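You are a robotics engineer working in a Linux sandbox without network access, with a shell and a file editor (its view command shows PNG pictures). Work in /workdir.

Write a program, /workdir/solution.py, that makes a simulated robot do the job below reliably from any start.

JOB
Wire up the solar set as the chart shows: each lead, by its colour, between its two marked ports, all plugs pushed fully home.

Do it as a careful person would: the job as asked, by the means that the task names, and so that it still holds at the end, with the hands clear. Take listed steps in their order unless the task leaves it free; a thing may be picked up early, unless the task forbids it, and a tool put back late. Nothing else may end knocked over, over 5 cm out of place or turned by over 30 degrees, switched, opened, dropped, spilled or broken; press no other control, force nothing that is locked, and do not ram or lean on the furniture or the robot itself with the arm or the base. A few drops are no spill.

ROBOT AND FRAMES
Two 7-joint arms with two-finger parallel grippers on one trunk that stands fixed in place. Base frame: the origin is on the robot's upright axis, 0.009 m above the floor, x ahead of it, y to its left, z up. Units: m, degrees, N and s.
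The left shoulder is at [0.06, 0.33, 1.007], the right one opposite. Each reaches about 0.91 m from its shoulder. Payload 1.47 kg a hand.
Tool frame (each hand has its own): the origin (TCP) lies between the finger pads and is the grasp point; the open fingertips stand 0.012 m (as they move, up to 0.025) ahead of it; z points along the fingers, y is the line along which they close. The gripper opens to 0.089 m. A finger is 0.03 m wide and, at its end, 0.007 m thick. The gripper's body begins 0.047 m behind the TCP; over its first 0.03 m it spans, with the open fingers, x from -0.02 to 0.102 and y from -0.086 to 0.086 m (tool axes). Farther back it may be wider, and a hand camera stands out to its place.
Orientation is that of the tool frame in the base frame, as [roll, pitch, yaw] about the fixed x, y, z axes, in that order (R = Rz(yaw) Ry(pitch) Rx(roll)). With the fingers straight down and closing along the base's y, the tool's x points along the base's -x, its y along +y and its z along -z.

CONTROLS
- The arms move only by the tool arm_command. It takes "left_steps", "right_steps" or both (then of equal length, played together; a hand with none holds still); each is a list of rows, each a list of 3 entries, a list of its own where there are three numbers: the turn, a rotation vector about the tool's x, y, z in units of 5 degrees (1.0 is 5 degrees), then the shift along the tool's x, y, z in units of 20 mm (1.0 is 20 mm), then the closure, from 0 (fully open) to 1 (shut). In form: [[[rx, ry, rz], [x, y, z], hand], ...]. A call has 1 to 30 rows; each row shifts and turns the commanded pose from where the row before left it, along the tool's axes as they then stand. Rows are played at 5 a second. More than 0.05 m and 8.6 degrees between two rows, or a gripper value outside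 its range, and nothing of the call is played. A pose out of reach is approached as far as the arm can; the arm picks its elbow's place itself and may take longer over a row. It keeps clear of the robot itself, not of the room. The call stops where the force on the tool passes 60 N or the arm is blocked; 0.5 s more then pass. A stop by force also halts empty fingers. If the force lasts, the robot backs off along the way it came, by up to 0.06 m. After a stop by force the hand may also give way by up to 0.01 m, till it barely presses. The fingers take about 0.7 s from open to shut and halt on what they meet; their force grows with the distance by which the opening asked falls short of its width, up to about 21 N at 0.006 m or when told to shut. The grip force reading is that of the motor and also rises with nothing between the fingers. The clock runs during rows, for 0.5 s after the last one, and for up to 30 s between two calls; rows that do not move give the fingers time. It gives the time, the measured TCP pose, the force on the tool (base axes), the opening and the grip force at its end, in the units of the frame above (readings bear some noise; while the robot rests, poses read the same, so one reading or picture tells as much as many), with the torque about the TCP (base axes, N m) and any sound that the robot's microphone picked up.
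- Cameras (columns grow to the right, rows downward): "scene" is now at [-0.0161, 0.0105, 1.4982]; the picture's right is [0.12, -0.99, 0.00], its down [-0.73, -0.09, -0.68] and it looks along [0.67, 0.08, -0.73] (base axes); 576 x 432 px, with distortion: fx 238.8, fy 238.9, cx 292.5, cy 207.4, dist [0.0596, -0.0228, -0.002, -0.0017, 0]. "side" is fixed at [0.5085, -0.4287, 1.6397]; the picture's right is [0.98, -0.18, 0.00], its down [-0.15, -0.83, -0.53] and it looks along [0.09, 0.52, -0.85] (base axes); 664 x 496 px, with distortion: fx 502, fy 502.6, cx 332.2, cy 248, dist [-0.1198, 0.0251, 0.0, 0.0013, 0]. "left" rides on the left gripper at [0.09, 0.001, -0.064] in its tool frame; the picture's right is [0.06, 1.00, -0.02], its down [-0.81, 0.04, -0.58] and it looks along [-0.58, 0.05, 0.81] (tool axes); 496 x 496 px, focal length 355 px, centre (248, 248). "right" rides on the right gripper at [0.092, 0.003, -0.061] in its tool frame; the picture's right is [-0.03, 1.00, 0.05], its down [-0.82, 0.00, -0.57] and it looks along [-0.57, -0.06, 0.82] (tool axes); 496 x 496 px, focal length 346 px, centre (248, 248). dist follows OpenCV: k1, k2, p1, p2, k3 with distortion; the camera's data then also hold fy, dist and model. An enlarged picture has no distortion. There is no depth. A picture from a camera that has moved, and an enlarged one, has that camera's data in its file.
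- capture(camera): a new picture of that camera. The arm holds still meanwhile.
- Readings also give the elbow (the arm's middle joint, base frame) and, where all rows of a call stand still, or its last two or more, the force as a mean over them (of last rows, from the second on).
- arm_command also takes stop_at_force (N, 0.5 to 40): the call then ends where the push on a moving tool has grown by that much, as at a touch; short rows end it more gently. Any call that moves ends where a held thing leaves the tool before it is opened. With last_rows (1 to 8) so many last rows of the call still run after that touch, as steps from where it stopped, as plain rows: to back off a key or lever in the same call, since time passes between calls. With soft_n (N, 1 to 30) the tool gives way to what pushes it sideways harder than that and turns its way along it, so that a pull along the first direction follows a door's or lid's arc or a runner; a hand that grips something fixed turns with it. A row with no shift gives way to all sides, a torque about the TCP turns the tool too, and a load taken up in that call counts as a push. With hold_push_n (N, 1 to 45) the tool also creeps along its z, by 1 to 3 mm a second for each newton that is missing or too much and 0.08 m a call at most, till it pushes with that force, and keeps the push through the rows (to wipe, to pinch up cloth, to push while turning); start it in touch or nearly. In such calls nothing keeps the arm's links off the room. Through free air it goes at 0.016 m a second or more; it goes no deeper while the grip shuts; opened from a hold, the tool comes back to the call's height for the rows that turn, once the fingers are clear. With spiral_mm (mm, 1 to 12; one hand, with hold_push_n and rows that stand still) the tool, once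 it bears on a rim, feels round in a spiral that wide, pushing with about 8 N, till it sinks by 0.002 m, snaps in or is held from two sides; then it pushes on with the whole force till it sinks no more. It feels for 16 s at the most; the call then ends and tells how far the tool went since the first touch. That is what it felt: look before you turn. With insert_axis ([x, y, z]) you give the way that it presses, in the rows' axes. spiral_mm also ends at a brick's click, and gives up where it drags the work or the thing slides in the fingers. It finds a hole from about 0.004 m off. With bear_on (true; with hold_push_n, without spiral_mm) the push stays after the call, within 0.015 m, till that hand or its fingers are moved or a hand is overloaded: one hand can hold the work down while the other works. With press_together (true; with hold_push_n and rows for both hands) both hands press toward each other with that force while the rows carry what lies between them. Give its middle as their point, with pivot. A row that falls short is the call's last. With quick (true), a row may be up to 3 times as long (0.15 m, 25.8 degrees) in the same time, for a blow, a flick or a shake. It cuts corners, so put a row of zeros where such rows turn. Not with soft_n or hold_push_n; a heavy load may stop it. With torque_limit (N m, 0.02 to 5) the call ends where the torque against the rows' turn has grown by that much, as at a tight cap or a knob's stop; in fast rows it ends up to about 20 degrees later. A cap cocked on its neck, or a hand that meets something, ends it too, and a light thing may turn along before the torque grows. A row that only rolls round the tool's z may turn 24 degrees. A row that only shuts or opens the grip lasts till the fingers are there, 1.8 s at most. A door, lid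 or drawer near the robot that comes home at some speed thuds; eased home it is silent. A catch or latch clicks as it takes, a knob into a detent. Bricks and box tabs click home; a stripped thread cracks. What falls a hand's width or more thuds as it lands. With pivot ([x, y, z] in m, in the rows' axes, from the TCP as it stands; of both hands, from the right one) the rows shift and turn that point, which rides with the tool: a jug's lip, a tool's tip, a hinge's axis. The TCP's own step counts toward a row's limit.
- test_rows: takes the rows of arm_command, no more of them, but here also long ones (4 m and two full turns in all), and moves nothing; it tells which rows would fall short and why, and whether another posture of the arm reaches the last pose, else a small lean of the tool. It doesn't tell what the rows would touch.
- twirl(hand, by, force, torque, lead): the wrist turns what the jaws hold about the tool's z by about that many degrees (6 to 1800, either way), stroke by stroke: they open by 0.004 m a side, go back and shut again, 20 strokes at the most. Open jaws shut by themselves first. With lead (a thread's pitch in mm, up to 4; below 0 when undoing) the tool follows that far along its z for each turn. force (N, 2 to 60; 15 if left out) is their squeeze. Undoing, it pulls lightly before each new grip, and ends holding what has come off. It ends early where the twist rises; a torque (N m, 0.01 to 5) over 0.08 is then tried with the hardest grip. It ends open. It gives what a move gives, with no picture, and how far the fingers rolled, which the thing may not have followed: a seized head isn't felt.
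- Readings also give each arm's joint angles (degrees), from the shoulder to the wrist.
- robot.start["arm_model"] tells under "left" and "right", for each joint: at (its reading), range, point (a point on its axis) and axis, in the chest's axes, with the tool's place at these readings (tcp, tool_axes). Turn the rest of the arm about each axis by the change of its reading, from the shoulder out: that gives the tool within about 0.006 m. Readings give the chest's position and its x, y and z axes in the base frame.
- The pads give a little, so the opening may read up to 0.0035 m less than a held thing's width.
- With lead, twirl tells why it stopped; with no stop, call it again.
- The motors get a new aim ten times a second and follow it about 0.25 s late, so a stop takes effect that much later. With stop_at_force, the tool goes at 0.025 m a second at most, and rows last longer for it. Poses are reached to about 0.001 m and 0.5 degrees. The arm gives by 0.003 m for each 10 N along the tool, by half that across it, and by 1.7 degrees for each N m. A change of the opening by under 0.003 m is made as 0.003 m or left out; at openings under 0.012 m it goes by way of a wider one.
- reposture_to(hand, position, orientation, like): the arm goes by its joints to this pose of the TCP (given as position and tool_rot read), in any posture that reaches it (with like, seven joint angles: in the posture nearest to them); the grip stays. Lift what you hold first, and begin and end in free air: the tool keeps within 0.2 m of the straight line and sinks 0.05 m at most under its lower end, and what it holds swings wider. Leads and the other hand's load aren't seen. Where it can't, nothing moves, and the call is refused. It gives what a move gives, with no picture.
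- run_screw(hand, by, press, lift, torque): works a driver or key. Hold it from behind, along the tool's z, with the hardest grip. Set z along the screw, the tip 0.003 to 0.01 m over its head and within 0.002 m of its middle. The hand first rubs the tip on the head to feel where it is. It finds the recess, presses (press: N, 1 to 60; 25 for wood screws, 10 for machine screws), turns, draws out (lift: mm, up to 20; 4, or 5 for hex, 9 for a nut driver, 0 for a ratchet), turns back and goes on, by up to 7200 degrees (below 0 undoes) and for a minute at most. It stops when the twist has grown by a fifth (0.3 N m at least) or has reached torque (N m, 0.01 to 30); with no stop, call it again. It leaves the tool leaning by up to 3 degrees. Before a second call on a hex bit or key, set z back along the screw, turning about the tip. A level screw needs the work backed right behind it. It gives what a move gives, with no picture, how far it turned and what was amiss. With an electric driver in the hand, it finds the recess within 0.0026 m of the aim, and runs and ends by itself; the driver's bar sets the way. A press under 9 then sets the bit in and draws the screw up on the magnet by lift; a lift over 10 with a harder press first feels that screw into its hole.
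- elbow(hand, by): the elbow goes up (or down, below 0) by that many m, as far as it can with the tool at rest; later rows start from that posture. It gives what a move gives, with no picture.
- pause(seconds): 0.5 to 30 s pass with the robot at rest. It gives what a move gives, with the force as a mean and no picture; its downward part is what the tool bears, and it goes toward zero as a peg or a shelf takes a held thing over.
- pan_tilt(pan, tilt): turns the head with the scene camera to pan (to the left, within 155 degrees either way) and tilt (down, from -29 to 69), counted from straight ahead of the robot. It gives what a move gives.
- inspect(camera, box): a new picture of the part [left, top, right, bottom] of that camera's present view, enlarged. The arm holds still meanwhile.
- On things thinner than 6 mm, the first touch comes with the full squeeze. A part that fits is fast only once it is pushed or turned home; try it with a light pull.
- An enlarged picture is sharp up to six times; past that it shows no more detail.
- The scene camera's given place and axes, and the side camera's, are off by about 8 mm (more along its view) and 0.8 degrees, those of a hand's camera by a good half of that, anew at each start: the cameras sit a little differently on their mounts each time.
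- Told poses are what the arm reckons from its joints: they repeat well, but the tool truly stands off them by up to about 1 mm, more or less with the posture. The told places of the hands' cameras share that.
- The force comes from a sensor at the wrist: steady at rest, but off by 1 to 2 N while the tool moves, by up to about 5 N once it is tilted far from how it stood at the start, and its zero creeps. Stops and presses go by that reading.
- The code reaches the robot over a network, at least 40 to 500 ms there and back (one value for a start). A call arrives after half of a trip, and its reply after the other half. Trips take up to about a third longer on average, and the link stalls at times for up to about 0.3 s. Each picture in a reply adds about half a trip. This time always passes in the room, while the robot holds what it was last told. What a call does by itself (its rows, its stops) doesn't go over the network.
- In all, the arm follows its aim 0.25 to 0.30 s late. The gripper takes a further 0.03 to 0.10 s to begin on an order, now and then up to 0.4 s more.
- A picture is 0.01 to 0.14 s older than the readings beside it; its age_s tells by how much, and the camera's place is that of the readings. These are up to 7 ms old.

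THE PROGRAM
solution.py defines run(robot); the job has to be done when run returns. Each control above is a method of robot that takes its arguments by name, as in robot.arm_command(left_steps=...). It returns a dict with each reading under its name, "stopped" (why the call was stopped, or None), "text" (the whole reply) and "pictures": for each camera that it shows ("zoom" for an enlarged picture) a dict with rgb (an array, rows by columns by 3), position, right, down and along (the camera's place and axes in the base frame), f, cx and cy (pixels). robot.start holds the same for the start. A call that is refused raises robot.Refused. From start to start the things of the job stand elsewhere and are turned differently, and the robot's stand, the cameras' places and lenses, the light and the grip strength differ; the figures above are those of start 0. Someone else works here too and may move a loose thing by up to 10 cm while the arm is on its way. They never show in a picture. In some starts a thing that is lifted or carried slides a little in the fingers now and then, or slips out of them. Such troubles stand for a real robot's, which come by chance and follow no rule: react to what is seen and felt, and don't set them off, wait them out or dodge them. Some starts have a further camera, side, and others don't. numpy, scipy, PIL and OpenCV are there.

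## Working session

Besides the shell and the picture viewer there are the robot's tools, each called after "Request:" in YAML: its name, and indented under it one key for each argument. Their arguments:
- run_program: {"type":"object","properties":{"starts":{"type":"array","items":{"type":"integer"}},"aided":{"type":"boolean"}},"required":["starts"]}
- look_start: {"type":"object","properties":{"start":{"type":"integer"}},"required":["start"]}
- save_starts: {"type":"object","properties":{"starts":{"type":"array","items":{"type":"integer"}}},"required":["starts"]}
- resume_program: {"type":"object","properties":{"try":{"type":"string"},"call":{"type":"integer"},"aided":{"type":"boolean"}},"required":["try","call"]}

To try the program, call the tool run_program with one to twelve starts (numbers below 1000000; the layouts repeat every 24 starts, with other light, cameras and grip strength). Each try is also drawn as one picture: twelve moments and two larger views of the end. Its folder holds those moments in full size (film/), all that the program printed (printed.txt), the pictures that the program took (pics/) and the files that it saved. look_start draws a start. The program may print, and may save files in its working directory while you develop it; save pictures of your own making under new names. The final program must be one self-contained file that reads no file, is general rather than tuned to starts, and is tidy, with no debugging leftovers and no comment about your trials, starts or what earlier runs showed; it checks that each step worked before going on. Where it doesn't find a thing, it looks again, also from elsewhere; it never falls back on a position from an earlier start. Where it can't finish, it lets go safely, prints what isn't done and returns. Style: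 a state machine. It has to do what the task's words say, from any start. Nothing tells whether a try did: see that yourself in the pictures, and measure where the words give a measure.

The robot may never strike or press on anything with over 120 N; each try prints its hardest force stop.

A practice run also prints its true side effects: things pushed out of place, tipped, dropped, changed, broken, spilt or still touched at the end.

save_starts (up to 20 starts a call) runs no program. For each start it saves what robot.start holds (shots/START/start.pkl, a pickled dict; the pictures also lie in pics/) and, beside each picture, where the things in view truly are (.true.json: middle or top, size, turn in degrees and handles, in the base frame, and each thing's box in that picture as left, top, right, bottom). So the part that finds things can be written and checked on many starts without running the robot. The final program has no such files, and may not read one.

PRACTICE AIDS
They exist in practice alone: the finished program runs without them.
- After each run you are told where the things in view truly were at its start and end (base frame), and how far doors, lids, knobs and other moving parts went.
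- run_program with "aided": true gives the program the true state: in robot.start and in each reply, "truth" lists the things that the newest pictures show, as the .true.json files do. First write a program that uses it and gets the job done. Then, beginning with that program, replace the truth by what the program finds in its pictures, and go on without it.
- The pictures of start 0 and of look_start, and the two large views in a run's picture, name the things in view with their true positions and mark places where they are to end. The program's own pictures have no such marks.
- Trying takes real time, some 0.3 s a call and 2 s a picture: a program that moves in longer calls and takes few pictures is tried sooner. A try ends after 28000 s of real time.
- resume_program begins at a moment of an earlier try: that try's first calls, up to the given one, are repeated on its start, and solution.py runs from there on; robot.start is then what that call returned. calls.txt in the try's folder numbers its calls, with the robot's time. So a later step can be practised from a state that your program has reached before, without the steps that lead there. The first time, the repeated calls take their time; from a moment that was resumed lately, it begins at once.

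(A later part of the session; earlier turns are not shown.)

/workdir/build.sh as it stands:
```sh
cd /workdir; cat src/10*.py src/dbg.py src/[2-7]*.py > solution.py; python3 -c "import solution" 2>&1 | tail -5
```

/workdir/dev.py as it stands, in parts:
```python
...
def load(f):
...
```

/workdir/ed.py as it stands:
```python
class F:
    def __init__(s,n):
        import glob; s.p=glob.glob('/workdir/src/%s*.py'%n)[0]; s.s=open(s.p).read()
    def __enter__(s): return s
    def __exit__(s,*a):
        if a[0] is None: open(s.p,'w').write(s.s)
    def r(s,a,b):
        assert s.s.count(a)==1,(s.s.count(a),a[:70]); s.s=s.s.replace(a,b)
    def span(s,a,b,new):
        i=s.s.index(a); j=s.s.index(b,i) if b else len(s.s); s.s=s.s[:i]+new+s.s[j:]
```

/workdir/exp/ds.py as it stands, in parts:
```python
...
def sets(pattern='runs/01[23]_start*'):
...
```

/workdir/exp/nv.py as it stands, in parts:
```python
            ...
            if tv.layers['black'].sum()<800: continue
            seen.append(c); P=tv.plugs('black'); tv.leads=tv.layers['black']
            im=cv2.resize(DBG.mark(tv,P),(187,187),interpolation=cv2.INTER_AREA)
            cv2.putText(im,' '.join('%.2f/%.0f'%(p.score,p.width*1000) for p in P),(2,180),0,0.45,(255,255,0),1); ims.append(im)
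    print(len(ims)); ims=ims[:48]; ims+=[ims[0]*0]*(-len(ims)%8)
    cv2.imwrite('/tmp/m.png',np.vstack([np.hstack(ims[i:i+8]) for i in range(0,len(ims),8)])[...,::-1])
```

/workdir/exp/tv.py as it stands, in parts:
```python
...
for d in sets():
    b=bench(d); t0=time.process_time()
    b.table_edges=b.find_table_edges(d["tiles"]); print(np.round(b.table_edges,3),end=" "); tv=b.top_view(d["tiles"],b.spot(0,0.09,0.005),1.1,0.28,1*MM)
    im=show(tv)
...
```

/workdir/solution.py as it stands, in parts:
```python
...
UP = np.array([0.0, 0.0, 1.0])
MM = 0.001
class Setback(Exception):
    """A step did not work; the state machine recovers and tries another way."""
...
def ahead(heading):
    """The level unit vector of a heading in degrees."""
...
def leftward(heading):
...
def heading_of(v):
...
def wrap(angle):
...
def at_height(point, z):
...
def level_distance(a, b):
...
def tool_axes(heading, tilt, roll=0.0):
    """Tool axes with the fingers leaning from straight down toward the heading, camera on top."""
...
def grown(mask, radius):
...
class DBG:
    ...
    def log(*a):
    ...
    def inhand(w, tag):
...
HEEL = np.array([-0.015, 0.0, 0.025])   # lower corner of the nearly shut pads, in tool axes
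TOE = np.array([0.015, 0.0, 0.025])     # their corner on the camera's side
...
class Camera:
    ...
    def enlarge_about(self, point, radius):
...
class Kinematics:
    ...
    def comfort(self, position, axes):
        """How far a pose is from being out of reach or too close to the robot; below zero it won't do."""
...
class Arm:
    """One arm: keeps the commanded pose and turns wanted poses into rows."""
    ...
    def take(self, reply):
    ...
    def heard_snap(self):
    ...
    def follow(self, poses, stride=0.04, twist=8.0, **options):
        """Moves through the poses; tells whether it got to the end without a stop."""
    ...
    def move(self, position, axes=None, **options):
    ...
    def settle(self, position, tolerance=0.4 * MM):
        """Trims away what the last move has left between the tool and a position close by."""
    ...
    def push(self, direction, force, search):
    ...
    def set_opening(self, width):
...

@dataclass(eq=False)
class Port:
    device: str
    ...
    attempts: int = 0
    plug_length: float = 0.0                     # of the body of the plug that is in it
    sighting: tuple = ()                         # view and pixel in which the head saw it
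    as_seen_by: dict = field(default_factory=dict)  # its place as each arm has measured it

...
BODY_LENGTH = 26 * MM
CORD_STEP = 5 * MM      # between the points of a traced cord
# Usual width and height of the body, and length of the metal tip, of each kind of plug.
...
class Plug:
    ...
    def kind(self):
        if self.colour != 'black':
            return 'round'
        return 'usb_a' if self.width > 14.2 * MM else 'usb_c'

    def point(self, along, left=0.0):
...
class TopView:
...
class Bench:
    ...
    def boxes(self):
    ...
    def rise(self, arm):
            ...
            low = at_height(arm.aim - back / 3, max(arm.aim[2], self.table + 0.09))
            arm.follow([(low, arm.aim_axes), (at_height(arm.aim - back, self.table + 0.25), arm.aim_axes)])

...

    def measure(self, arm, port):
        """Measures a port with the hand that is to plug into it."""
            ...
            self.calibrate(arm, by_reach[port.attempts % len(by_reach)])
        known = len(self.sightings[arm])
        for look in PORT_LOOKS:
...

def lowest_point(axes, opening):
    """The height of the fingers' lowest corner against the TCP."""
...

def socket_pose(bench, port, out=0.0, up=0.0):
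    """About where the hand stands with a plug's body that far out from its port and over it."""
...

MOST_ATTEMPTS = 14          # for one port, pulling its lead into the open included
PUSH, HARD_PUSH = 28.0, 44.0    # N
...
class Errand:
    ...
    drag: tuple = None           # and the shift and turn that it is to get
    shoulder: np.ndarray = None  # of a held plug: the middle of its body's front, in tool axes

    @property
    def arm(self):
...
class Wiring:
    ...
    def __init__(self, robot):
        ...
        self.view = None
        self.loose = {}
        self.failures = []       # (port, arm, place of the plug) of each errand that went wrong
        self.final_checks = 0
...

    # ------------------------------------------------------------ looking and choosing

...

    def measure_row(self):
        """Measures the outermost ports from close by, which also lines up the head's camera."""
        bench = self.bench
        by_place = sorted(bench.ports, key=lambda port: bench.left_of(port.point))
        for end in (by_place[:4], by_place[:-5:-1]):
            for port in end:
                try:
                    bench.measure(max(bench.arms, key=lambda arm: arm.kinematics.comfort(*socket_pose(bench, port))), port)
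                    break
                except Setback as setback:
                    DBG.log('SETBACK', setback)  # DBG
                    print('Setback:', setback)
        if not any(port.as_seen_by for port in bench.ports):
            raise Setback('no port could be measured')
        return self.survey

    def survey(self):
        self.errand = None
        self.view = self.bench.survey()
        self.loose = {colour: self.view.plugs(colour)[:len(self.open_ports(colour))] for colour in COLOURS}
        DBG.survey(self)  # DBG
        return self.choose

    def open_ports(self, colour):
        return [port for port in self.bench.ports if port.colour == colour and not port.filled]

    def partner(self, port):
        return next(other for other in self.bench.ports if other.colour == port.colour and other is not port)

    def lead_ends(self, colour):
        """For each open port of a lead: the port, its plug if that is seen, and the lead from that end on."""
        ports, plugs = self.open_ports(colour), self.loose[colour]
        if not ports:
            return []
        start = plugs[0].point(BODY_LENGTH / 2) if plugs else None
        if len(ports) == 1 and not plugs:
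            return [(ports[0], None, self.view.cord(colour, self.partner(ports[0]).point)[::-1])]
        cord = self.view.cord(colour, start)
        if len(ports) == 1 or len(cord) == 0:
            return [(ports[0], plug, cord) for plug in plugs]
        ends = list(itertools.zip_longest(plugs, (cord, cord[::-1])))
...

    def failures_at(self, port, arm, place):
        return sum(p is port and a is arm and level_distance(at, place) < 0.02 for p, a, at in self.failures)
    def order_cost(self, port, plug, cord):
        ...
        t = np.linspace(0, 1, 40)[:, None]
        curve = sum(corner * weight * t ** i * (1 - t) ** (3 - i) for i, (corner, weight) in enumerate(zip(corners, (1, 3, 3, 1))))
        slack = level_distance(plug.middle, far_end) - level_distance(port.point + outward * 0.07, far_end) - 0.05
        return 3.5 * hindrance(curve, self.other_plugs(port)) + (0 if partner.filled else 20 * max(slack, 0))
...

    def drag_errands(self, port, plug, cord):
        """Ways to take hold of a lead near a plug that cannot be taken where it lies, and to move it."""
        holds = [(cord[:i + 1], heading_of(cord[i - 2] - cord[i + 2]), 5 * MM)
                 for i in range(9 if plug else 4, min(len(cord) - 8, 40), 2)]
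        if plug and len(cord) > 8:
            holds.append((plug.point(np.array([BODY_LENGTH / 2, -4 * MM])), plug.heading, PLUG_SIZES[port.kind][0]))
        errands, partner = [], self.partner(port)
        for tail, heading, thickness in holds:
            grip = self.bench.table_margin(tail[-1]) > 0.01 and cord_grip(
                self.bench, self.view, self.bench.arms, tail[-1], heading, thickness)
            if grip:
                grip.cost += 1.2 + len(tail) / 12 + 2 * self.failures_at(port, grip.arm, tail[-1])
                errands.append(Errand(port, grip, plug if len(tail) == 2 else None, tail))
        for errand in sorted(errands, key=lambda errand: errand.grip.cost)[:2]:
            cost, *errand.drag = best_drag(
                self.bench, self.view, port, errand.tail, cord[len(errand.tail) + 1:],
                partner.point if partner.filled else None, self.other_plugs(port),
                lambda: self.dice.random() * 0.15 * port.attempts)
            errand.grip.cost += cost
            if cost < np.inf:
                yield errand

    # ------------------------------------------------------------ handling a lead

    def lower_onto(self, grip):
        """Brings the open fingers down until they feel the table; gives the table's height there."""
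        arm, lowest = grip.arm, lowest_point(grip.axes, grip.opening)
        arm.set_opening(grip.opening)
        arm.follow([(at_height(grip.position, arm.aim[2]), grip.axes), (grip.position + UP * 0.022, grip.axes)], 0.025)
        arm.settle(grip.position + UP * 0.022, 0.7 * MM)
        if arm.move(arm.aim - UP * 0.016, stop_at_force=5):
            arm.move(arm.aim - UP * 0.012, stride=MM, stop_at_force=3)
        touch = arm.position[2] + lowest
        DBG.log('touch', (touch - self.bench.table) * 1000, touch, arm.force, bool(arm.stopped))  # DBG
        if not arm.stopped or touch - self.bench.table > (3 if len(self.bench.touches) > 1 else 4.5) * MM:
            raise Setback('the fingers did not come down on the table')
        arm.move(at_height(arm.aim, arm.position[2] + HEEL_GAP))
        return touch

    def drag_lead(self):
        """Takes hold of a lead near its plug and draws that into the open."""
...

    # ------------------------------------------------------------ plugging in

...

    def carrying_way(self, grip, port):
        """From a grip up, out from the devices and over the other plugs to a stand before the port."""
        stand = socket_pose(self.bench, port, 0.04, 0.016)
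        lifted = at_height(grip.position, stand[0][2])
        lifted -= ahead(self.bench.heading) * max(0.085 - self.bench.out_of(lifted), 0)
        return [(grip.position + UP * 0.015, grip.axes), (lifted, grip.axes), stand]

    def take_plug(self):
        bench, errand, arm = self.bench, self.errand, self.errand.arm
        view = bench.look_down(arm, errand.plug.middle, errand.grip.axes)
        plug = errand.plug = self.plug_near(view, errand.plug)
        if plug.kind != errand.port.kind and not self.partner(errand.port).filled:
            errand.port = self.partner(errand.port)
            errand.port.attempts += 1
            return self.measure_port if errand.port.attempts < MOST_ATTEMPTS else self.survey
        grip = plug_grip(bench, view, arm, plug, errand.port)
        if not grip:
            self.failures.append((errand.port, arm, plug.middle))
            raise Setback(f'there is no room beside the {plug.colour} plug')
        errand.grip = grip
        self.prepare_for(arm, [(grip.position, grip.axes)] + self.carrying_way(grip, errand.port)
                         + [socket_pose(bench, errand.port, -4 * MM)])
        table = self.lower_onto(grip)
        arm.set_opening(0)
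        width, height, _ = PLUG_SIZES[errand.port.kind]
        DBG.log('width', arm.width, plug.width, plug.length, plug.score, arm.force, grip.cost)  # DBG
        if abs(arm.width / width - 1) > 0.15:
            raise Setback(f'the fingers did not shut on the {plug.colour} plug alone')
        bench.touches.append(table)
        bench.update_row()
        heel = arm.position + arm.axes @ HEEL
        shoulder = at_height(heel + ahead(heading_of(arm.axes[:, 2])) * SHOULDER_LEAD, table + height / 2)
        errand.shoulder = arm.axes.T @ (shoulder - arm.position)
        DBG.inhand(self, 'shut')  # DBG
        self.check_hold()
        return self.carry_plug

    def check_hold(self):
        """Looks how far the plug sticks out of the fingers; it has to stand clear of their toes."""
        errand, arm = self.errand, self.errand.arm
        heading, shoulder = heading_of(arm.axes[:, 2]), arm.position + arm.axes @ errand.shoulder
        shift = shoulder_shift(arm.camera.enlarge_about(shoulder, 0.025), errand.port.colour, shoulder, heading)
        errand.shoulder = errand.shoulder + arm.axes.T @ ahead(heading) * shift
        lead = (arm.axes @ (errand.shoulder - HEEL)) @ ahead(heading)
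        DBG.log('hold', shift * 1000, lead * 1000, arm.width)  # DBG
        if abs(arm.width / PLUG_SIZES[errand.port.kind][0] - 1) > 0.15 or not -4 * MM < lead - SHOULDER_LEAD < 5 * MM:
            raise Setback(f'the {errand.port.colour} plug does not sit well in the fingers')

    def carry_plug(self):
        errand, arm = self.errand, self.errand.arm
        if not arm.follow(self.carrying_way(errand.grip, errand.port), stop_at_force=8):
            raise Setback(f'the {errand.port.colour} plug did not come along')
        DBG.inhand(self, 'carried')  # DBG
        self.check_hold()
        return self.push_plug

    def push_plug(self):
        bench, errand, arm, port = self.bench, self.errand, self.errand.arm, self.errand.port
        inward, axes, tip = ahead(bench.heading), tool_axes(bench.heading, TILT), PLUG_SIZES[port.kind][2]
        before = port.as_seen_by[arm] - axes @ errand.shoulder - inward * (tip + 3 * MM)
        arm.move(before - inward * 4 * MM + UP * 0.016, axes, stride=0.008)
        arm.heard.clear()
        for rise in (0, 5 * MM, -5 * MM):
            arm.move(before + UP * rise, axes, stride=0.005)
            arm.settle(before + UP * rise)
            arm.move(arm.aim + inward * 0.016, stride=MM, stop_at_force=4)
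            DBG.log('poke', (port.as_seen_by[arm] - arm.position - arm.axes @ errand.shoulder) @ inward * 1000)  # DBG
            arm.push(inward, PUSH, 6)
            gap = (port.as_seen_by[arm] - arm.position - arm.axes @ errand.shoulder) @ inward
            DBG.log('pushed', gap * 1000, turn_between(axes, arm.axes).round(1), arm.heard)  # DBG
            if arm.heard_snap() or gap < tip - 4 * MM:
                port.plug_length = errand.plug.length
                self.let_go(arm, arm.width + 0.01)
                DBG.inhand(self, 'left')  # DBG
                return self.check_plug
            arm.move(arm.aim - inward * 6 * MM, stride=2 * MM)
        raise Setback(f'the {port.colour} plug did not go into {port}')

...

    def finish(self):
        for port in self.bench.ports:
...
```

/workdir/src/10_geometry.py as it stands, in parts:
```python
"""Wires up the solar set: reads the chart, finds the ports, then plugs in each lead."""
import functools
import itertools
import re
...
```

```bash
cd /workdir; python3 - <<'E'
from ed import F
with F('32') as f:
    f.r("    plug_length: float = 0.0                     # of the body of the plug that is in it\n","    plug_length: float = 0.0                     # of the body of the plug that is in it\n    plugged_by: Arm = None\n")
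with F('70') as f:
    f.span("MOST_ATTEMPTS =","@dataclass",'''MOST_ATTEMPTS = 12          # for one port, pulling its lead into the open included
HARDEST_PUSH = 44.0         # N


''')
    f.r('''    shoulder: np.ndarray = None  # of a held plug: the middle of its body's front, in tool axes
''','''    shoulder: np.ndarray = None  # of a held plug: the middle of its body's front, in tool axes
    presses: int = 0             # that the plug has got from behind
''')
    f.span("        self.loose = {}\n","    # ------------------------------------------------------------ looking",'''        self.loose = {}          # for each colour, its plugs that lie on the table
        self.cords = {}          # and, once it is plugged in, its lead from there on
        self.failures = []       # (port, arm, place of the grip) of each errand that went wrong
        self.to_check = []       # ports whose plugs are to be looked at next
        self.checked = set()     # ports that have been looked at since a lead was last moved
        self.further_looks = 0
        self.dice = np.random.default_rng(0)

    def run(self):
        state = self.find_ports
        while state:
            DBG.log('>>', state.__name__, self.errand and (str(self.errand.port), self.errand.arm.name) if state.__name__ in ('take_plug', 'drag_lead') else '')  # DBG
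            try:
                state = state()
            except (Setback, self.bench.robot.Refused) as setback:
                DBG.log('SETBACK', setback)  # DBG
                if not self.errand:
                    print(f'Giving up: {setback}.')
                state = self.recover if self.errand else self.finish if state != self.finish else None

''')
    f.span("    def measure_row(","    def open_ports",'''    def measure_row(self):
        """Measures the outermost ports from close by, which also lines up the head's camera."""
        bench = self.bench
        by_place = sorted(bench.ports, key=lambda port: bench.left_of(port.point))
        for end in (by_place[:4], by_place[:-5:-1]):
            for port in end:
                pose = socket_pose(bench, port)
                with contextlib.suppress(Setback):
                    bench.measure(max(bench.arms, key=lambda arm: arm.kinematics.comfort(*pose)), port)
                    break
                DBG.log('SETBACK measure_row', port)  # DBG
        if not any(port.as_seen_by for port in bench.ports):
            raise Setback('no port could be measured')
        return self.survey

    def survey(self):
        self.errand = None
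        return self.take_stock(self.bench.survey())

    def look_again(self):
        """Looks from a hand for a lead that the head has found no way to take."""
        bench = self.bench
        ports = [port for port in bench.ports if not port.filled]
        rounds, which = divmod(self.further_looks, len(ports))
        self.further_looks += 1
        left = np.clip(bench.left_of(ports[which].point) + (0, 0.15, -0.15)[rounds % 3], -0.3, 0.3)
        with contextlib.suppress(Setback):
            return self.take_stock(bench.survey_by_hand(left))
        return self.survey

    def take_stock(self, view):
        """Finds the leads in a view of the table; a loose plug too many casts doubt on those that are plugged in."""
        self.view = view
        for colour in COLOURS:
            plugs = view.plugs(colour)
            filled = [port for port in self.bench.ports if port.colour == colour and port.filled]
            self.loose[colour] = plugs[:2 - len(filled)]
            if sum(plug.score > 0.85 for plug in plugs) + len(filled) > 2:
                self.to_check += [port for port in filled if port not in self.checked.union(self.to_check)]
            if filled:
                self.cords[colour] = view.hanging_cord(colour, [port.point for port in filled], self.loose[colour])
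        DBG.survey(self)  # DBG
        return self.next_check if self.to_check else self.choose

''')
    f.span("        if not ports:\n            return []\n        start =","    def failures_at",'''        if len(ports) < 2:
            return [(port, plugs[0] if plugs else None, self.cords[colour][::-1]) for port in ports]
        cords = [self.view.cord(colour, plug.point(BODY_LENGTH / 2)) for plug in plugs] or [self.view.cord(colour)]
        if len(cords[0]) == 0:
            return []
        ends = list(itertools.zip_longest(plugs, (cords + [cords[0][::-1]])[:2]))
        if colour == 'black' and len(plugs) == 2:
            ports.sort(key=lambda port: PLUG_SIZES[port.kind][0])
            ends.sort(key=lambda end: end[0].width)
        else:
            ports.sort(key=lambda port: self.bench.left_of(port.point))
            ends.sort(key=lambda end: self.bench.left_of(end[1][0]))
        return [(port, *end) for port, end in zip(ports, ends)]

    def choose(self):
        """Picks a plug to pull out of a corner before other leads cover it, or else the easiest to plug in."""
        bench, errands = self.bench, []
        for port, plug, cord in (end for colour in COLOURS for end in self.lead_ends(colour)):
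            if port.attempts < MOST_ATTEMPTS:
                errands += self.plug_errands(port, plug, cord) or self.drag_errands(port, plug, cord)
        DBG.log('choose', [(e.port.colour, e.port.label, e.arm.name[0], 'T' if e.tail is None else len(e.tail), round(float(e.grip.cost), 1)) for e in errands])  # DBG
        if errands:
            self.errand = min(errands, key=lambda errand: errand.grip.cost + 0.3 * errand.port.attempts)
            self.errand.port.attempts += 1
            self.checked.clear()
            return self.measure_port if self.errand.tail is None else self.drag_lead
        if self.further_looks < 8 and any(not port.filled and port.attempts < MOST_ATTEMPTS for port in bench.ports):
            return self.look_again
        self.to_check = sorted((port for port in bench.ports if port.filled and port not in self.checked),
                               key=lambda port: (port.plugged_by.side, bench.left_of(port.point)))
        return self.next_check if self.to_check else self.finish

    def plug_errands(self, port, plug, cord):
        """Ways to take a plug straight to its port."""
        errands = []
        for arm in self.bench.arms if plug else ():
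            failures = self.failures_at(port, arm, plug.middle)
            grip = failures < 2 and plug_grip(self.bench, self.view, arm, plug, port)
            if grip:
                uncalibrated = not self.bench.sightings[arm]
                grip.cost += self.order_cost(port, plug, cord) + 2 * failures + uncalibrated
                errands.append(Errand(port, grip, plug))
        return errands

''')
    f.r('''        curve = sum(corner * weight * t ** i * (1 - t) ** (3 - i) for i, (corner, weight) in enumerate(zip(corners, (1, 3, 3, 1))))
''','''        curve = np.hstack([(1 - t) ** 3, 3 * t * (1 - t) ** 2, 3 * t ** 2 * (1 - t), t ** 3]) @ corners
''')
    f.span("    def drag_errands(","    # ------------------------------------------------------------ plugging in",'''    def drag_errands(self, port, plug, cord):
        """Ways to take hold of a lead near a plug that cannot be taken where it lies, and to move it."""
        bench, partner = self.bench, self.partner(port)
        holds = [(cord[:i + 1], heading_of(cord[i - 2] - cord[i + 2]), CORD_WIDTH)
                 for i in range(9 if plug else 4, min(len(cord) - 8, 44), 2) if cord[i, 2] < bench.table + 0.01]
        if plug and len(cord) > 8:
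            holds.append((plug.point(np.array([BODY_LENGTH / 2, -4 * MM])), plug.heading, PLUG_SIZES[port.kind][0]))
        cornered = not plug or not any(plug_grip(bench, self.view, arm, plug, port) for arm in bench.arms)
        urgency = 5 if cornered and port.attempts < 4 else 0
        errands = []
        for tail, heading, thickness in holds:
            grip = bench.table_margin(tail[-1]) > 0.005 and drag_grip(
                bench, self.view, bench.arms, port.colour, tail[-1], heading, thickness)
            if grip:
                grip.cost += 1.2 + len(tail) / 12 + 2 * self.failures_at(port, grip.arm, tail[-1]) - urgency
                errands.append(Errand(port, grip, plug if len(tail) == 2 else None, tail))
        errands = sorted(errands, key=lambda errand: errand.grip.cost)[:3]
        for errand in errands:
            cost, *errand.drag = best_drag(
                bench, self.view, port, errand.tail, cord[len(errand.tail) + 1:],
                partner.point if partner.filled else None, self.other_plugs(port),
                lambda: self.dice.random() * 0.15 * port.attempts)
            errand.grip.cost += cost
        return [errand for errand in errands if errand.grip.cost < np.inf]

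    # ------------------------------------------------------------ handling a lead

    def lower_onto(self, grip, onward):
        """Brings the open fingers down until they feel the table; gives the table's height there."""
        bench, arm = self.bench, grip.arm
        if not bench.fly(arm, grip.position + UP * 0.05, grip.axes, grip.opening, [(grip.position, grip.axes)] + onward):
            raise Setback(f'the {arm.name} arm cannot follow the way')
        if arm.move(grip.position + UP * 0.016, stop_at_force=5):
            arm.settle(arm.aim, 0.7 * MM)
            arm.move(arm.aim - UP * 0.022, stride=1.2 * MM, stop_at_force=3)
        touch = (arm.position + arm.axes @ HEEL)[2]
        DBG.log('touch', (touch - self.bench.table) * 1000, touch, arm.force, bool(arm.stopped))  # DBG
        if not arm.stopped or touch - bench.table > (2.2 if len(bench.touches) > 1 else 4.5) * MM:
            raise Setback('the fingers did not come down on the table')
        arm.move(at_height(arm.aim, arm.position[2] + HEEL_GAP))
        return touch

    def drag_lead(self):
        """Takes hold of a lead near its plug and draws that into the open."""
        bench, errand, arm, colour = self.bench, self.errand, self.errand.arm, self.errand.port.colour
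        bench.see_to_camera(arm, errand.port.attempts)
        hold = errand.tail[-1]
        view = bench.look_down(arm, hold, tool_axes(heading_of(errand.grip.axes[:, 0]), 35))
        if errand.plug:
            plug = self.plug_near(view, errand.plug)
            holds = [(plug.point(along * MM), plug.heading, plug.width) for along in (-4, 4)]
        else:
            cord = view.cord(colour)
            holds = [(cord[i], heading_of(cord[i - 2] - cord[i + 2]), CORD_WIDTH) for i in range(2, len(cord) - 2)
                     if level_distance(cord[i], hold) < 0.014]
            DBG.near(self, view, [])  # DBG
        grips = [(drag_grip(bench, view, [arm], colour, *hold), *hold) for hold in holds]
        grips = [option for option in grips if option[0]]
        if not grips:
            raise Setback(f'the {colour} lead cannot be taken where it was seen')
        grip, point, heading, _ = min(grips, key=lambda option: option[0].cost + 10 * level_distance(option[1], hold))
        errand.grip = grip
        shift, turn = errand.drag
        skew = wrap(2 * (heading_of(grip.axes[:, 0]) - heading)) / 2
        swing = Rotation.from_euler('z', np.clip(turn - skew, -55, 55), degrees=True).as_matrix()
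        goal, axes = point + shift + swing @ (grip.position - point) + UP * 3 * MM, swing @ grip.axes
        while bench.clearance(goal, axes, grip.opening) < 8 * MM:
            goal -= ahead(bench.heading) * 5 * MM
        lift = UP * 0.014
        way = [(grip.position + lift, grip.axes), ((grip.position + goal) / 2 + lift, grip.axes), (goal + lift, axes)]
        DBG.log('drag', len(errand.tail), bench.in_row_measures(point), bench.in_row_measures(point + shift), 'turn %.0f skew %.0f tilt %.0f crowd %.0f' % (turn, skew, np.degrees(np.arccos(-grip.axes[2, 2])), grip.crowd))  # DBG
        self.lower_onto(grip, way)
        arm.set_opening(0)
        DBG.log('drag width', arm.width, arm.force)  # DBG
        if arm.width < 0.8 * MM:
            raise Setback(f'the fingers missed the {colour} lead')
        if not arm.follow(way, stop_at_force=7):
            raise Setback(f'the {colour} lead did not come along')
        arm.move(goal, stop_at_force=3)
        self.let_go(arm, grip.opening)
        return self.survey

    def plug_near(self, view, plug):
        near = [found for found in view.plugs(plug.colour) if level_distance(found.middle, plug.middle) < 0.03]
        DBG.near(self, view, near)  # DBG
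        if not near:
            raise Setback(f'the {plug.colour} plug is no longer where it was seen')
        return near[0]

    def let_go(self, arm, opening):
        """Opens the fingers and draws them up from among the cords, shaking off any that clings to them."""
        arm.set_opening(opening)
        start, axes = arm.aim, arm.aim_axes
        clear = start + (UP - axes[:, 2]) * 0.015
        if self.bench.clearance(clear, axes, opening) < min(self.bench.clearance(start, axes, opening), 3 * MM):
            clear = start + UP * 0.025
        for side in (0, 0.02, -0.02):
            low = clear + leftward(self.bench.heading) * side - ahead(self.bench.heading) * abs(side)
            high = at_height(low - ahead(self.bench.heading) * 0.01, max(low[2], self.bench.table + 0.13))
            if arm.follow([(low, axes), (high, axes)], stop_at_force=9):
                return
            arm.set_opening(0.035)

''')
    f.span("    def carrying_way(","    def check_hold",'''    def carrying_way(self, grip, port):
        """From a grip up, out from the devices and over the other plugs to a stand before the port."""
        stand = socket_pose(self.bench, port, 0.04, 0.02)
        start = grip.position - ahead(heading_of(grip.axes[:, 0])) * DRAW_BACK * grip.crossed
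        lifted = at_height(start, stand[0][2])
        clear = lifted - ahead(self.bench.heading) * max(0.085 - self.bench.out_of(lifted), 0)
        return [(start + UP * HEEL_GAP, grip.axes), (lifted, grip.axes), (clear, grip.axes), stand]

    def take_plug(self):
        bench, errand, arm = self.bench, self.errand, self.errand.arm
        view = bench.look_down(arm, errand.plug.middle, errand.grip.axes)
        plug = errand.plug = self.plug_near(view, errand.plug)
        if plug.kind != errand.port.kind and not self.partner(errand.port).filled:
            errand.port = self.partner(errand.port)
            errand.port.attempts += 1
            return self.measure_port if errand.port.attempts < MOST_ATTEMPTS else self.survey
        grip = plug_grip(bench, view, arm, plug, errand.port)
        if not grip or grip.crowd > CROWDED:
            DBG.log('crowd', grip and grip.crowd)  # DBG
            self.failures += [(errand.port, other, plug.middle) for other in (bench.arms if grip else [arm])] * 2
            raise Setback(f'there is no room beside the {plug.colour} plug')
        errand.grip = grip
        way = self.carrying_way(grip, errand.port)
        table = self.lower_onto(grip, way + [socket_pose(bench, errand.port, -0.015)])
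        arm.set_opening(0)
        if grip.crossed:
            if not arm.move(at_height(way[0][0], arm.aim[2]), stop_at_force=8):
                raise Setback(f'the {plug.colour} plug is caught')
            arm.set_opening(grip.opening)
            arm.set_opening(0)
        DBG.log('width', arm.width, plug.width, plug.length, plug.score, arm.force, grip.cost, grip.crowd, grip.crossed)  # DBG
        heel = arm.position + arm.axes @ HEEL
        shoulder = heel + ahead(heading_of(arm.axes[:, 2])) * SHOULDER_LEAD
        errand.shoulder = arm.axes.T @ (at_height(shoulder, table + PLUG_SIZES[errand.port.kind][1] / 2) - arm.position)
        DBG.inhand(self, 'shut')  # DBG
        self.check_hold()
        bench.touches.append(table)
        bench.update_row()
        return self.carry_plug

    def sight_shoulder(self):
        """Looks how far the held plug sticks out of the fingers."""
        errand, arm = self.errand, self.errand.arm
        heading, shoulder = heading_of(arm.axes[:, 2]), arm.position + arm.axes @ errand.shoulder
        shift = shoulder_shift(arm.camera.enlarge_about(shoulder, 0.025), errand.port.colour, shoulder, heading)
        errand.shoulder = errand.shoulder + arm.axes.T @ ahead(heading) * shift
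        DBG.log('hold', shift * 1000, arm.width)  # DBG
        return (arm.axes @ (errand.shoulder - HEEL)) @ ahead(heading)

''')
    f.span("    def check_hold","    def finish(",'''    def check_hold(self):
        """The fingers have to hold the right plug alone, and it has to stand clear of their toes."""
        port, width = self.errand.port, self.errand.arm.width
        if abs(width / PLUG_SIZES[port.kind][0] - 1) > 0.15 or plug_kind(port.colour, width) != port.kind:
            raise Setback(f'the fingers are not shut on the {port.colour} plug alone')
        if not -3 * MM < self.sight_shoulder() - SHOULDER_LEAD < 5 * MM:
            raise Setback(f'the {port.colour} plug does not sit well in the fingers')

    def carry_plug(self):
        errand, arm = self.errand, self.errand.arm
        if not arm.follow(self.carrying_way(errand.grip, errand.port)[1:], stop_at_force=8):
            raise Setback(f'the {errand.port.colour} plug did not come along')
        DBG.inhand(self, 'carried')  # DBG
        self.check_hold()
        return self.push_plug

    def push_plug(self):
        bench, errand, arm, port = self.bench, self.errand, self.errand.arm, self.errand.port
        inward, axes, tip = ahead(bench.heading), tool_axes(bench.heading, TILT), PLUG_SIZES[port.kind][2]

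        def gap(position):
            return (port.as_seen_by[arm] - position - axes @ errand.shoulder) @ inward

        for left, up in ((0, 0), (0, 4), (0, -4), (4, 0), (-4, 0)):
            before = (port.as_seen_by[arm] - axes @ errand.shoulder - inward * (tip + 3 * MM)
                      + (leftward(bench.heading) * left + UP * up) * MM)
            arm.follow([(at_height(before - inward * 3 * MM, arm.aim[2]), axes), (before, axes)], 0.006)
            arm.settle(before)
            reached = arm.push(inward, lambda force: force > (HARDEST_PUSH if gap(arm.position) < tip - 1.5 * MM else 20))
            DBG.log('pushed', gap(reached) * 1000, arm.heard)  # DBG
            if not arm.heard_snap():
                self.sight_shoulder()
            if arm.heard_snap() or gap(reached) < tip - 3.5 * MM:
                port.filled, port.plugged_by, port.plug_length = True, arm, errand.plug.length
                self.let_go(arm, arm.width + 0.01)
                DBG.inhand(self, 'left')  # DBG
                return self.check_plug
            arm.move(before - inward * 3 * MM, stride=2 * MM)
            self.check_hold()
        del port.as_seen_by[arm]
        bench.sightings[arm] = [sighting for sighting in bench.sightings[arm] if sighting[0] is not port]
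        raise Setback(f'the {port.colour} plug did not go into {port}')

    # ------------------------------------------------------------ seeing that the plugs are home

    def next_check(self):
        self.errand = None
        if not self.to_check:
            return self.survey
        port = self.to_check.pop()
        port.plugged_by.heard.clear()
        self.errand = Errand(port, Grip(port.plugged_by, *socket_pose(self.bench, port), 0.026))
        return self.check_plug

    def check_plug(self):
        """Looks from above how far the plug in a port stands off the device's face."""
        bench, errand, arm, port = self.bench, self.errand, self.errand.arm, self.errand.port
        self.checked.add(port)
        port.home = port.home or arm.heard_snap()
        rear = Plug(port.colour, port.as_seen_by[arm] - ahead(bench.heading) * port.plug_length, bench.heading, 1.0, 0.0)
        view = bench.look_down(arm, rear.middle, tool_axes(bench.heading, TILT))
        DBG.near(self, view, [])  # DBG
        port.filled = view.area([port.colour], rear.middle, rear.heading, range(-2, 14), range(-4, 5)) > 60
        gap = errand.gap = view.body_end(rear, -1, -3 * MM, 8 * MM)
        DBG.log('gap', port, port.filled, gap * 1000, arm.heard_snap())  # DBG
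        if arm.heard_snap() or errand.presses:
            port.home = port.filled and gap < (2.5 if arm.heard_snap() else 1.2) * MM
            port.plug_length += gap * port.home
        else:
            port.home = port.home and port.filled and gap < 0.9 * MM
        bench.update_row()
        if port.home or not port.filled:
            return self.next_check
        return self.press_plug if errand.presses < 2 else self.pull_plug

    def reach_around(self, position, axes):
        """Brings the open fingers down around a plug that is in its port, and shuts them."""
        arm, port = self.errand.arm, self.errand.port
        if not (self.bench.fly(arm, position + UP * 0.03, axes, 0.026, [(position, axes)])
                and arm.move(position, stop_at_force=5)):
            raise Setback(f'the fingers cannot get at the plug in {port}')
        arm.settle(position)
        arm.set_opening(0)
        DBG.log('boot', arm.width, arm.force)  # DBG
        if arm.width < 2 * MM:
            port.filled = port.home = False
            raise Setback(f'there is no plug in {port}')

    def press_plug(self):
        """Shuts the toes of the fingers on the plug's boot and pushes its body with them."""
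        errand, arm, port = self.errand, self.errand.arm, self.errand.port
        inward, axes = ahead(self.bench.heading), tool_axes(self.bench.heading, TILT)
        toe = port.as_seen_by[arm] - inward * (port.plug_length + errand.gap + 2.5 * MM)
        self.reach_around(toe - axes @ TOE, axes)
        arm.push(inward, lambda force: force > HARDEST_PUSH)
        DBG.log('pressed', (arm.position + arm.axes @ TOE - toe) * 1000, arm.heard)  # DBG
        self.let_go(arm, 0.022)
        errand.presses += 1
        return self.check_plug

    def pull_plug(self):
        """Takes hold of a plug that will not go home, to lay it down and begin afresh."""
        port = self.errand.port
        if port.attempts < MOST_ATTEMPTS:
            self.reach_around(*socket_pose(self.bench, port, self.errand.gap))
            port.filled = False
            self.bench.update_row()
        raise Setback(f'the {port.colour} plug does not go home in {port}')

    # ------------------------------------------------------------ setbacks and the end

    def lay_down(self, errand):
        """Puts what the fingers hold on the table; from the height of the ports, on a free spot close by."""
        bench, arm = self.bench, errand.arm
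        heel, axes = arm.aim + arm.aim_axes @ HEEL, arm.aim_axes
        if heel[2] > bench.table + 0.025:
            heading = heading_of(axes[:, 0])
            spots = [bench.spot(bench.left_of(heel) + left, out)
                     for left in (0, 0.03, -0.03, 0.06, -0.06) for out in (0.06, 0.09, 0.12)]
            spot = min(spots, key=lambda spot: 8 * level_distance(spot, heel) + resting_cost(
                bench, self.view, Plug(errand.port.colour, spot + ahead(heading) * 0.012, heading, 1.0, 0.0), errand.port))
            arm.move(arm.aim - ahead(bench.heading) * max(0.06 - bench.out_of(heel), 0), stop_at_force=30)
            high = max(arm.aim[2], bench.table + 0.085)
            arm.follow([(at_height(arm.aim, high), axes), (at_height(spot - axes @ HEEL, high), axes)], stop_at_force=8)
        arm.move(at_height(arm.aim, bench.table - (axes @ HEEL)[2] + 2 * MM), stop_at_force=5)

    def recover(self):
        """Lays down whatever the hand holds and takes the hand away."""
        errand, arm = self.errand, self.errand.arm
        self.errand = None
        if errand.plug or errand.tail is not None:
            self.failures.append((errand.port, arm, errand.plug.middle if errand.tail is None else errand.tail[-1]))
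        if arm.closure == 1 and arm.width > MM:
            self.lay_down(errand)
        if arm.aim[2] < self.bench.table + 0.1:
            self.let_go(arm, max(arm.width + 0.01 * (arm.closure == 1), 0.02))
        return self.next_check

''')
    f.r("    presses: int = 0 ","    gap: float = 0.0             # between the body of a plug in its port and the device's face\n    presses: int = 0 ")
with F('10') as f: f.r("import functools\n","import contextlib\nimport functools\n")
with F('40') as f:
    f.r('''        if self.colour != 'black':
            return 'round'
        return 'usb_a' if self.width > 14.2 * MM else 'usb_c'
''','''        return plug_kind(self.colour, self.width)
''')
    f.r("@dataclass(eq=False)\nclass Plug",'''def plug_kind(colour, width):
    if colour != 'black':
        return 'round'
    return 'usb_a' if width > 14.2 * MM else 'usb_c'


@dataclass(eq=False)
class Plug''')
    f.r("CORD_STEP = 5","CORD_WIDTH = 4 * MM\nCORD_STEP = 5")
with F('50') as f:
    f.span("    def measure(self","        known = len",'''    def see_to_camera(self, arm, attempt):
        """Calibrates a hand's camera unless that is done; each attempt takes another port for it."""
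        if len(self.sightings[arm]) < 6:
            by_reach = sorted((port for port in self.ports if not port.filled),
                              key=lambda port: abs(level_distance(port.point, arm.kinematics.shoulder) - 0.7))
            self.calibrate(arm, by_reach[attempt % len(by_reach)])

    def measure(self, arm, port):
        """Measures a port with the hand that is to plug into it."""
        self.see_to_camera(arm, port.attempts)
''')
    f.r("            arm.follow([(low, arm.aim_axes), (at_height(arm.aim - back, self.table + 0.25), arm.aim_axes)])",
        "            arm.follow([(low, arm.aim_axes), (at_height(arm.aim - back, self.table + 0.25), arm.aim_axes)], 0.015)")
with F('60') as f:
    f.span("def lowest_point","def socket_pose","")
E
sh build.sh; grep -n lowest_point solution.py; python3 -m pyflakes solution.py 2>&1 | tail; sed -i "s/tv.leads=tv.layers\['black'\]/tv.layers={'black':tv.layers['black']}/; s/ims=ims\[:48\]/ims=ims[24:32]+ims[54:86]/" exp/nv.py; python3 exp/nv.py 2>&1 | tail -3; sed -i 's/b=bench(d); t0/b=bench(d); b.obstacles=b.boxes(); t0/; s/print(np.round(b.table_edges,3),end=" "); //' exp/tv.py; python3 exp/tv.py 2>&1 | tail -22 | cut -c1-400
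```

```text
python3.13: No module named pyflakes
87
0.7529371030000007 0.8102282790000004
110
[[-5.77 -2.5  -4.66  0.73]
 [-3.02 -1.74 -2.81  0.89]
 [-0.24  0.06 -0.16  1.  ]
 [ 1.92  2.2   2.13  1.  ]
 [ 3.09  3.06  9.7   1.  ]]
103
[[-2.45 -2.02 -2.65  0.94 -1.8   0.56]
 [-1.44 -1.2  -0.92  1.   -1.39  0.57]
 [-0.1  -0.05 -0.09  1.   -0.15  0.6 ]
 [ 1.26  1.26  0.52  1.    1.01  0.62]
 [ 2.35  1.47  2.44  1.    1.21  0.63]]
[(12, 10.6), (12, 10.6), (12, 11.0), (13, 10.6), (13, 11.0), (13, 11.8), (13, 11.9), (13, 11.9), (13, 12.2), (14, 12.4), (14, 13.4), (16, 13.7), (16, 14.0), (16, 14.4), (16, 14.5), (16, 14.6), (16, 14.7), (16, 14.8), (16, 14.8), (17, 8.4), (17, 14.8), (17, 15.4)]
[(12, 10.4), (12, 10.7), (13, 11.3), (13, 11.4), (13, 11.9), (13, 12.0), (13, 12.0), (13, 12.0), (14, 12.5), (14, 13.0), (16, 14.6), (16, 14.6), (16, 14.7), (16, 14.7), (16, 15.0), (16, 15.1), (16, 15.1), (16, 15.2), (17, 15.2), (17, 15.7), (17, 15.7)]
```

View /tmp/m.png

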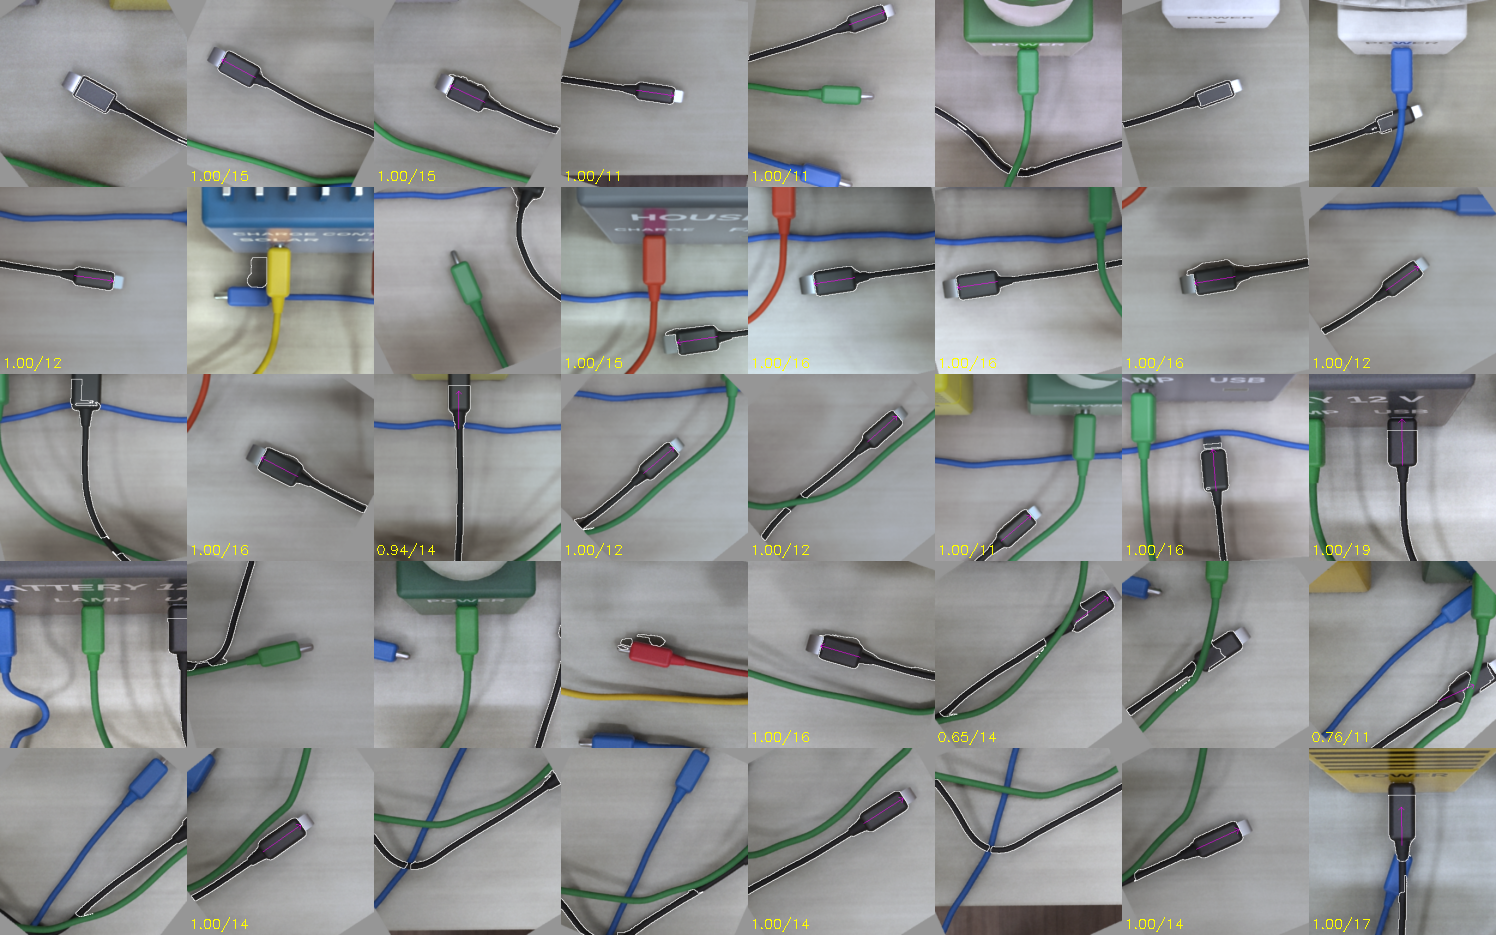

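```bash
cd /workdir; python3 - <<'E'
from ed import F
with F('40') as f:
    f.r("& (brightness < 0.75) & (vivid < 0.5), 4.5","& (grey < 0.82 * ground.mean(-1)) & (vivid < 0.5), 4.5")
    f.r("    layers['black'] = np.maximum(matt, glossy)\n",'''    black = np.maximum(matt, glossy)
    parts, count = ndimage.label(grown(black > 0.5, 6 * MM / step))
    layers['black'] = black * (ndimage.sum(black, parts, range(count + 1)) * step ** 2 > 220 * MM ** 2)[parts]
''')
    f.r("width > 14.2 * MM","width > 14.7 * MM")
    f.span("    @property\n    def kind","    def point(self, along","")
with F('60') as f:
    f.r("    others, width = other_colours(plug.colour), PLUG_SIZES[port.kind][0]\n","    others, width = other_colours(plug.colour), PLUG_SIZES[port.kind][0]\n    if plug.colour == 'black':\n        width = float(np.clip(plug.width, width, 17 * MM))\n")
with F('70') as f:
    f.r('''        self.bench.measure(self.errand.arm, self.errand.port)
''','''        arm, port, partner = self.errand.arm, self.errand.port, self.partner(self.errand.port)
        self.bench.measure(arm, port)
        if partner.kind != port.kind and not partner.filled:    # the plug may turn out to be the one for that port
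            with contextlib.suppress(Setback):
                self.bench.measure(arm, partner)
''')
    f.span("        if plug.kind != errand.port.kind","        grip = plug_grip(bench, view, arm, plug, errand.port)","")
    f.r('''        heel = arm.position + arm.axes @ HEEL
        shoulder = heel +''','''        partner = self.partner(errand.port)
        if plug_kind(plug.colour, arm.width) != errand.port.kind and not partner.filled and arm in partner.as_seen_by:
            errand.port = partner
        heel = arm.position + arm.axes @ HEEL
        shoulder = heel +''')
E
sh build.sh; sed -i "s/ims=ims\[24:32\]+ims\[54:86\]/ims=ims[24:32]+ims[68:76]/" exp/nv.py; python3 exp/nv.py 2>&1 | tail -3
cat > exp/plan.py <<'E'
import sys,time; sys.path.insert(0,'/workdir/exp')
from ds import *
import solution
class R:
    Refused=KeyError
solution.DBG.log=staticmethod(lambda *a: print(str(a)[:420]) if a[0]=='choose' else 0); solution.DBG.survey=staticmethod(lambda w:0)
for d in list(sets())[:int(sys.argv[1])]:
    r=R(); r.start=pickle.load(open('/workdir/shots/%s/start.pkl'%d['name'][5:],'rb'))
    w=Wiring(r); b=w.bench; o=bench(d); b.ports,b.middle,b.heading,b.table,b.table_edges=o.ports,o.middle,o.heading,o.table,o.table_edges; b.obstacles=b.boxes()
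    for p,c in zip(b.ports,'yellow yellow red red blue green black black green blue'.split()): p.colour=c
    t=time.process_time()
    w.take_stock(b.top_view(d["tiles"],b.spot(0,0.09,0.005),1.1,0.28,1*MM))()
    print(d['name'],round(time.process_time()-t,1))
    b.ports[0].filled=True; w.take_stock(w.view)
E
python3 exp/plan.py 3 2>&1 | tail
```

```text
84
('choose', [('yellow', 'SOLAR', 'l', 'T', 4.2), ('yellow', 'OUT', 'l', 'T', 4.0), ('red', 'CHARGE', 'l', 'T', 2.0), ('red', 'BATTERY', 'l', 'T', 4.5), ('blue', 'POWER', 'r', 'T', 11.1), ('blue', 'FAN', 'l', 'T', 6.7), ('blue', 'FAN', 'r', 'T', 7.9), ('green', 'POWER', 'l', 'T', 5.5), ('green', 'POWER', 'r', 'T', 4.1), ('green', 'LAMP', 'l', 'T', 6.5), ('green', 'LAMP', 'r', 'T', 6.5), ('black', 'POWER', 'l', 'T', 9.0
start0 1.6
('choose', [('yellow', 'SOLAR', 'r', 2, -0.8), ('yellow', 'SOLAR', 'r', 10, -0.9), ('yellow', 'SOLAR', 'r', 44, 4.1), ('yellow', 'OUT', 'r', 'T', 4.6), ('red', 'CHARGE', 'r', 'T', 6.7), ('red', 'BATTERY', 'r', 'T', 4.7), ('blue', 'FAN', 'r', 'T', 5.6), ('green', 'POWER', 'r', 'T', 5.6), ('green', 'LAMP', 'r', 'T', 4.3), ('black', 'POWER', 'r', 14, -1.3), ('black', 'POWER', 'r', 12, -1.3), ('black', 'POWER', 'r', 10, 
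start5 2.2
('choose', [('yellow', 'SOLAR', 'l', 'T', 2.5), ('yellow', 'OUT', 'l', 'T', 1.3), ('red', 'CHARGE', 'l', 'T', 4.8), ('red', 'CHARGE', 'r', 'T', 7.4), ('red', 'BATTERY', 'l', 20, -1.3), ('red', 'BATTERY', 'l', 10, -0.6), ('red', 'BATTERY', 'l', 18, -1.0), ('blue', 'POWER', 'r', 10, -2.2), ('blue', 'POWER', 'r', 12, -1.9), ('blue', 'POWER', 'r', 14, -2.3), ('blue', 'FAN', 'l', 'T', 9.6), ('blue', 'FAN', 'r', 'T', 9.6),
start1 2.1
```

View /tmp/m.png

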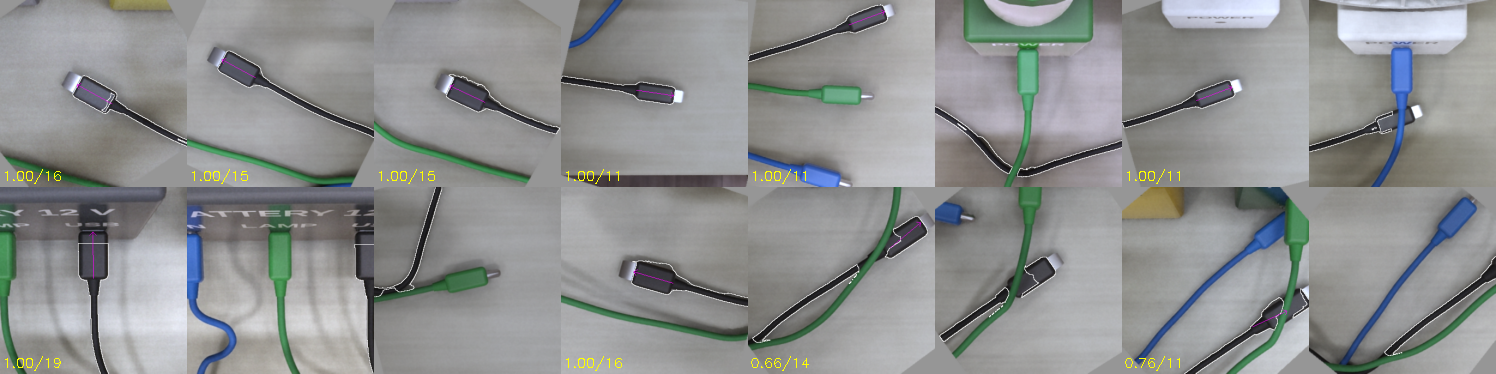

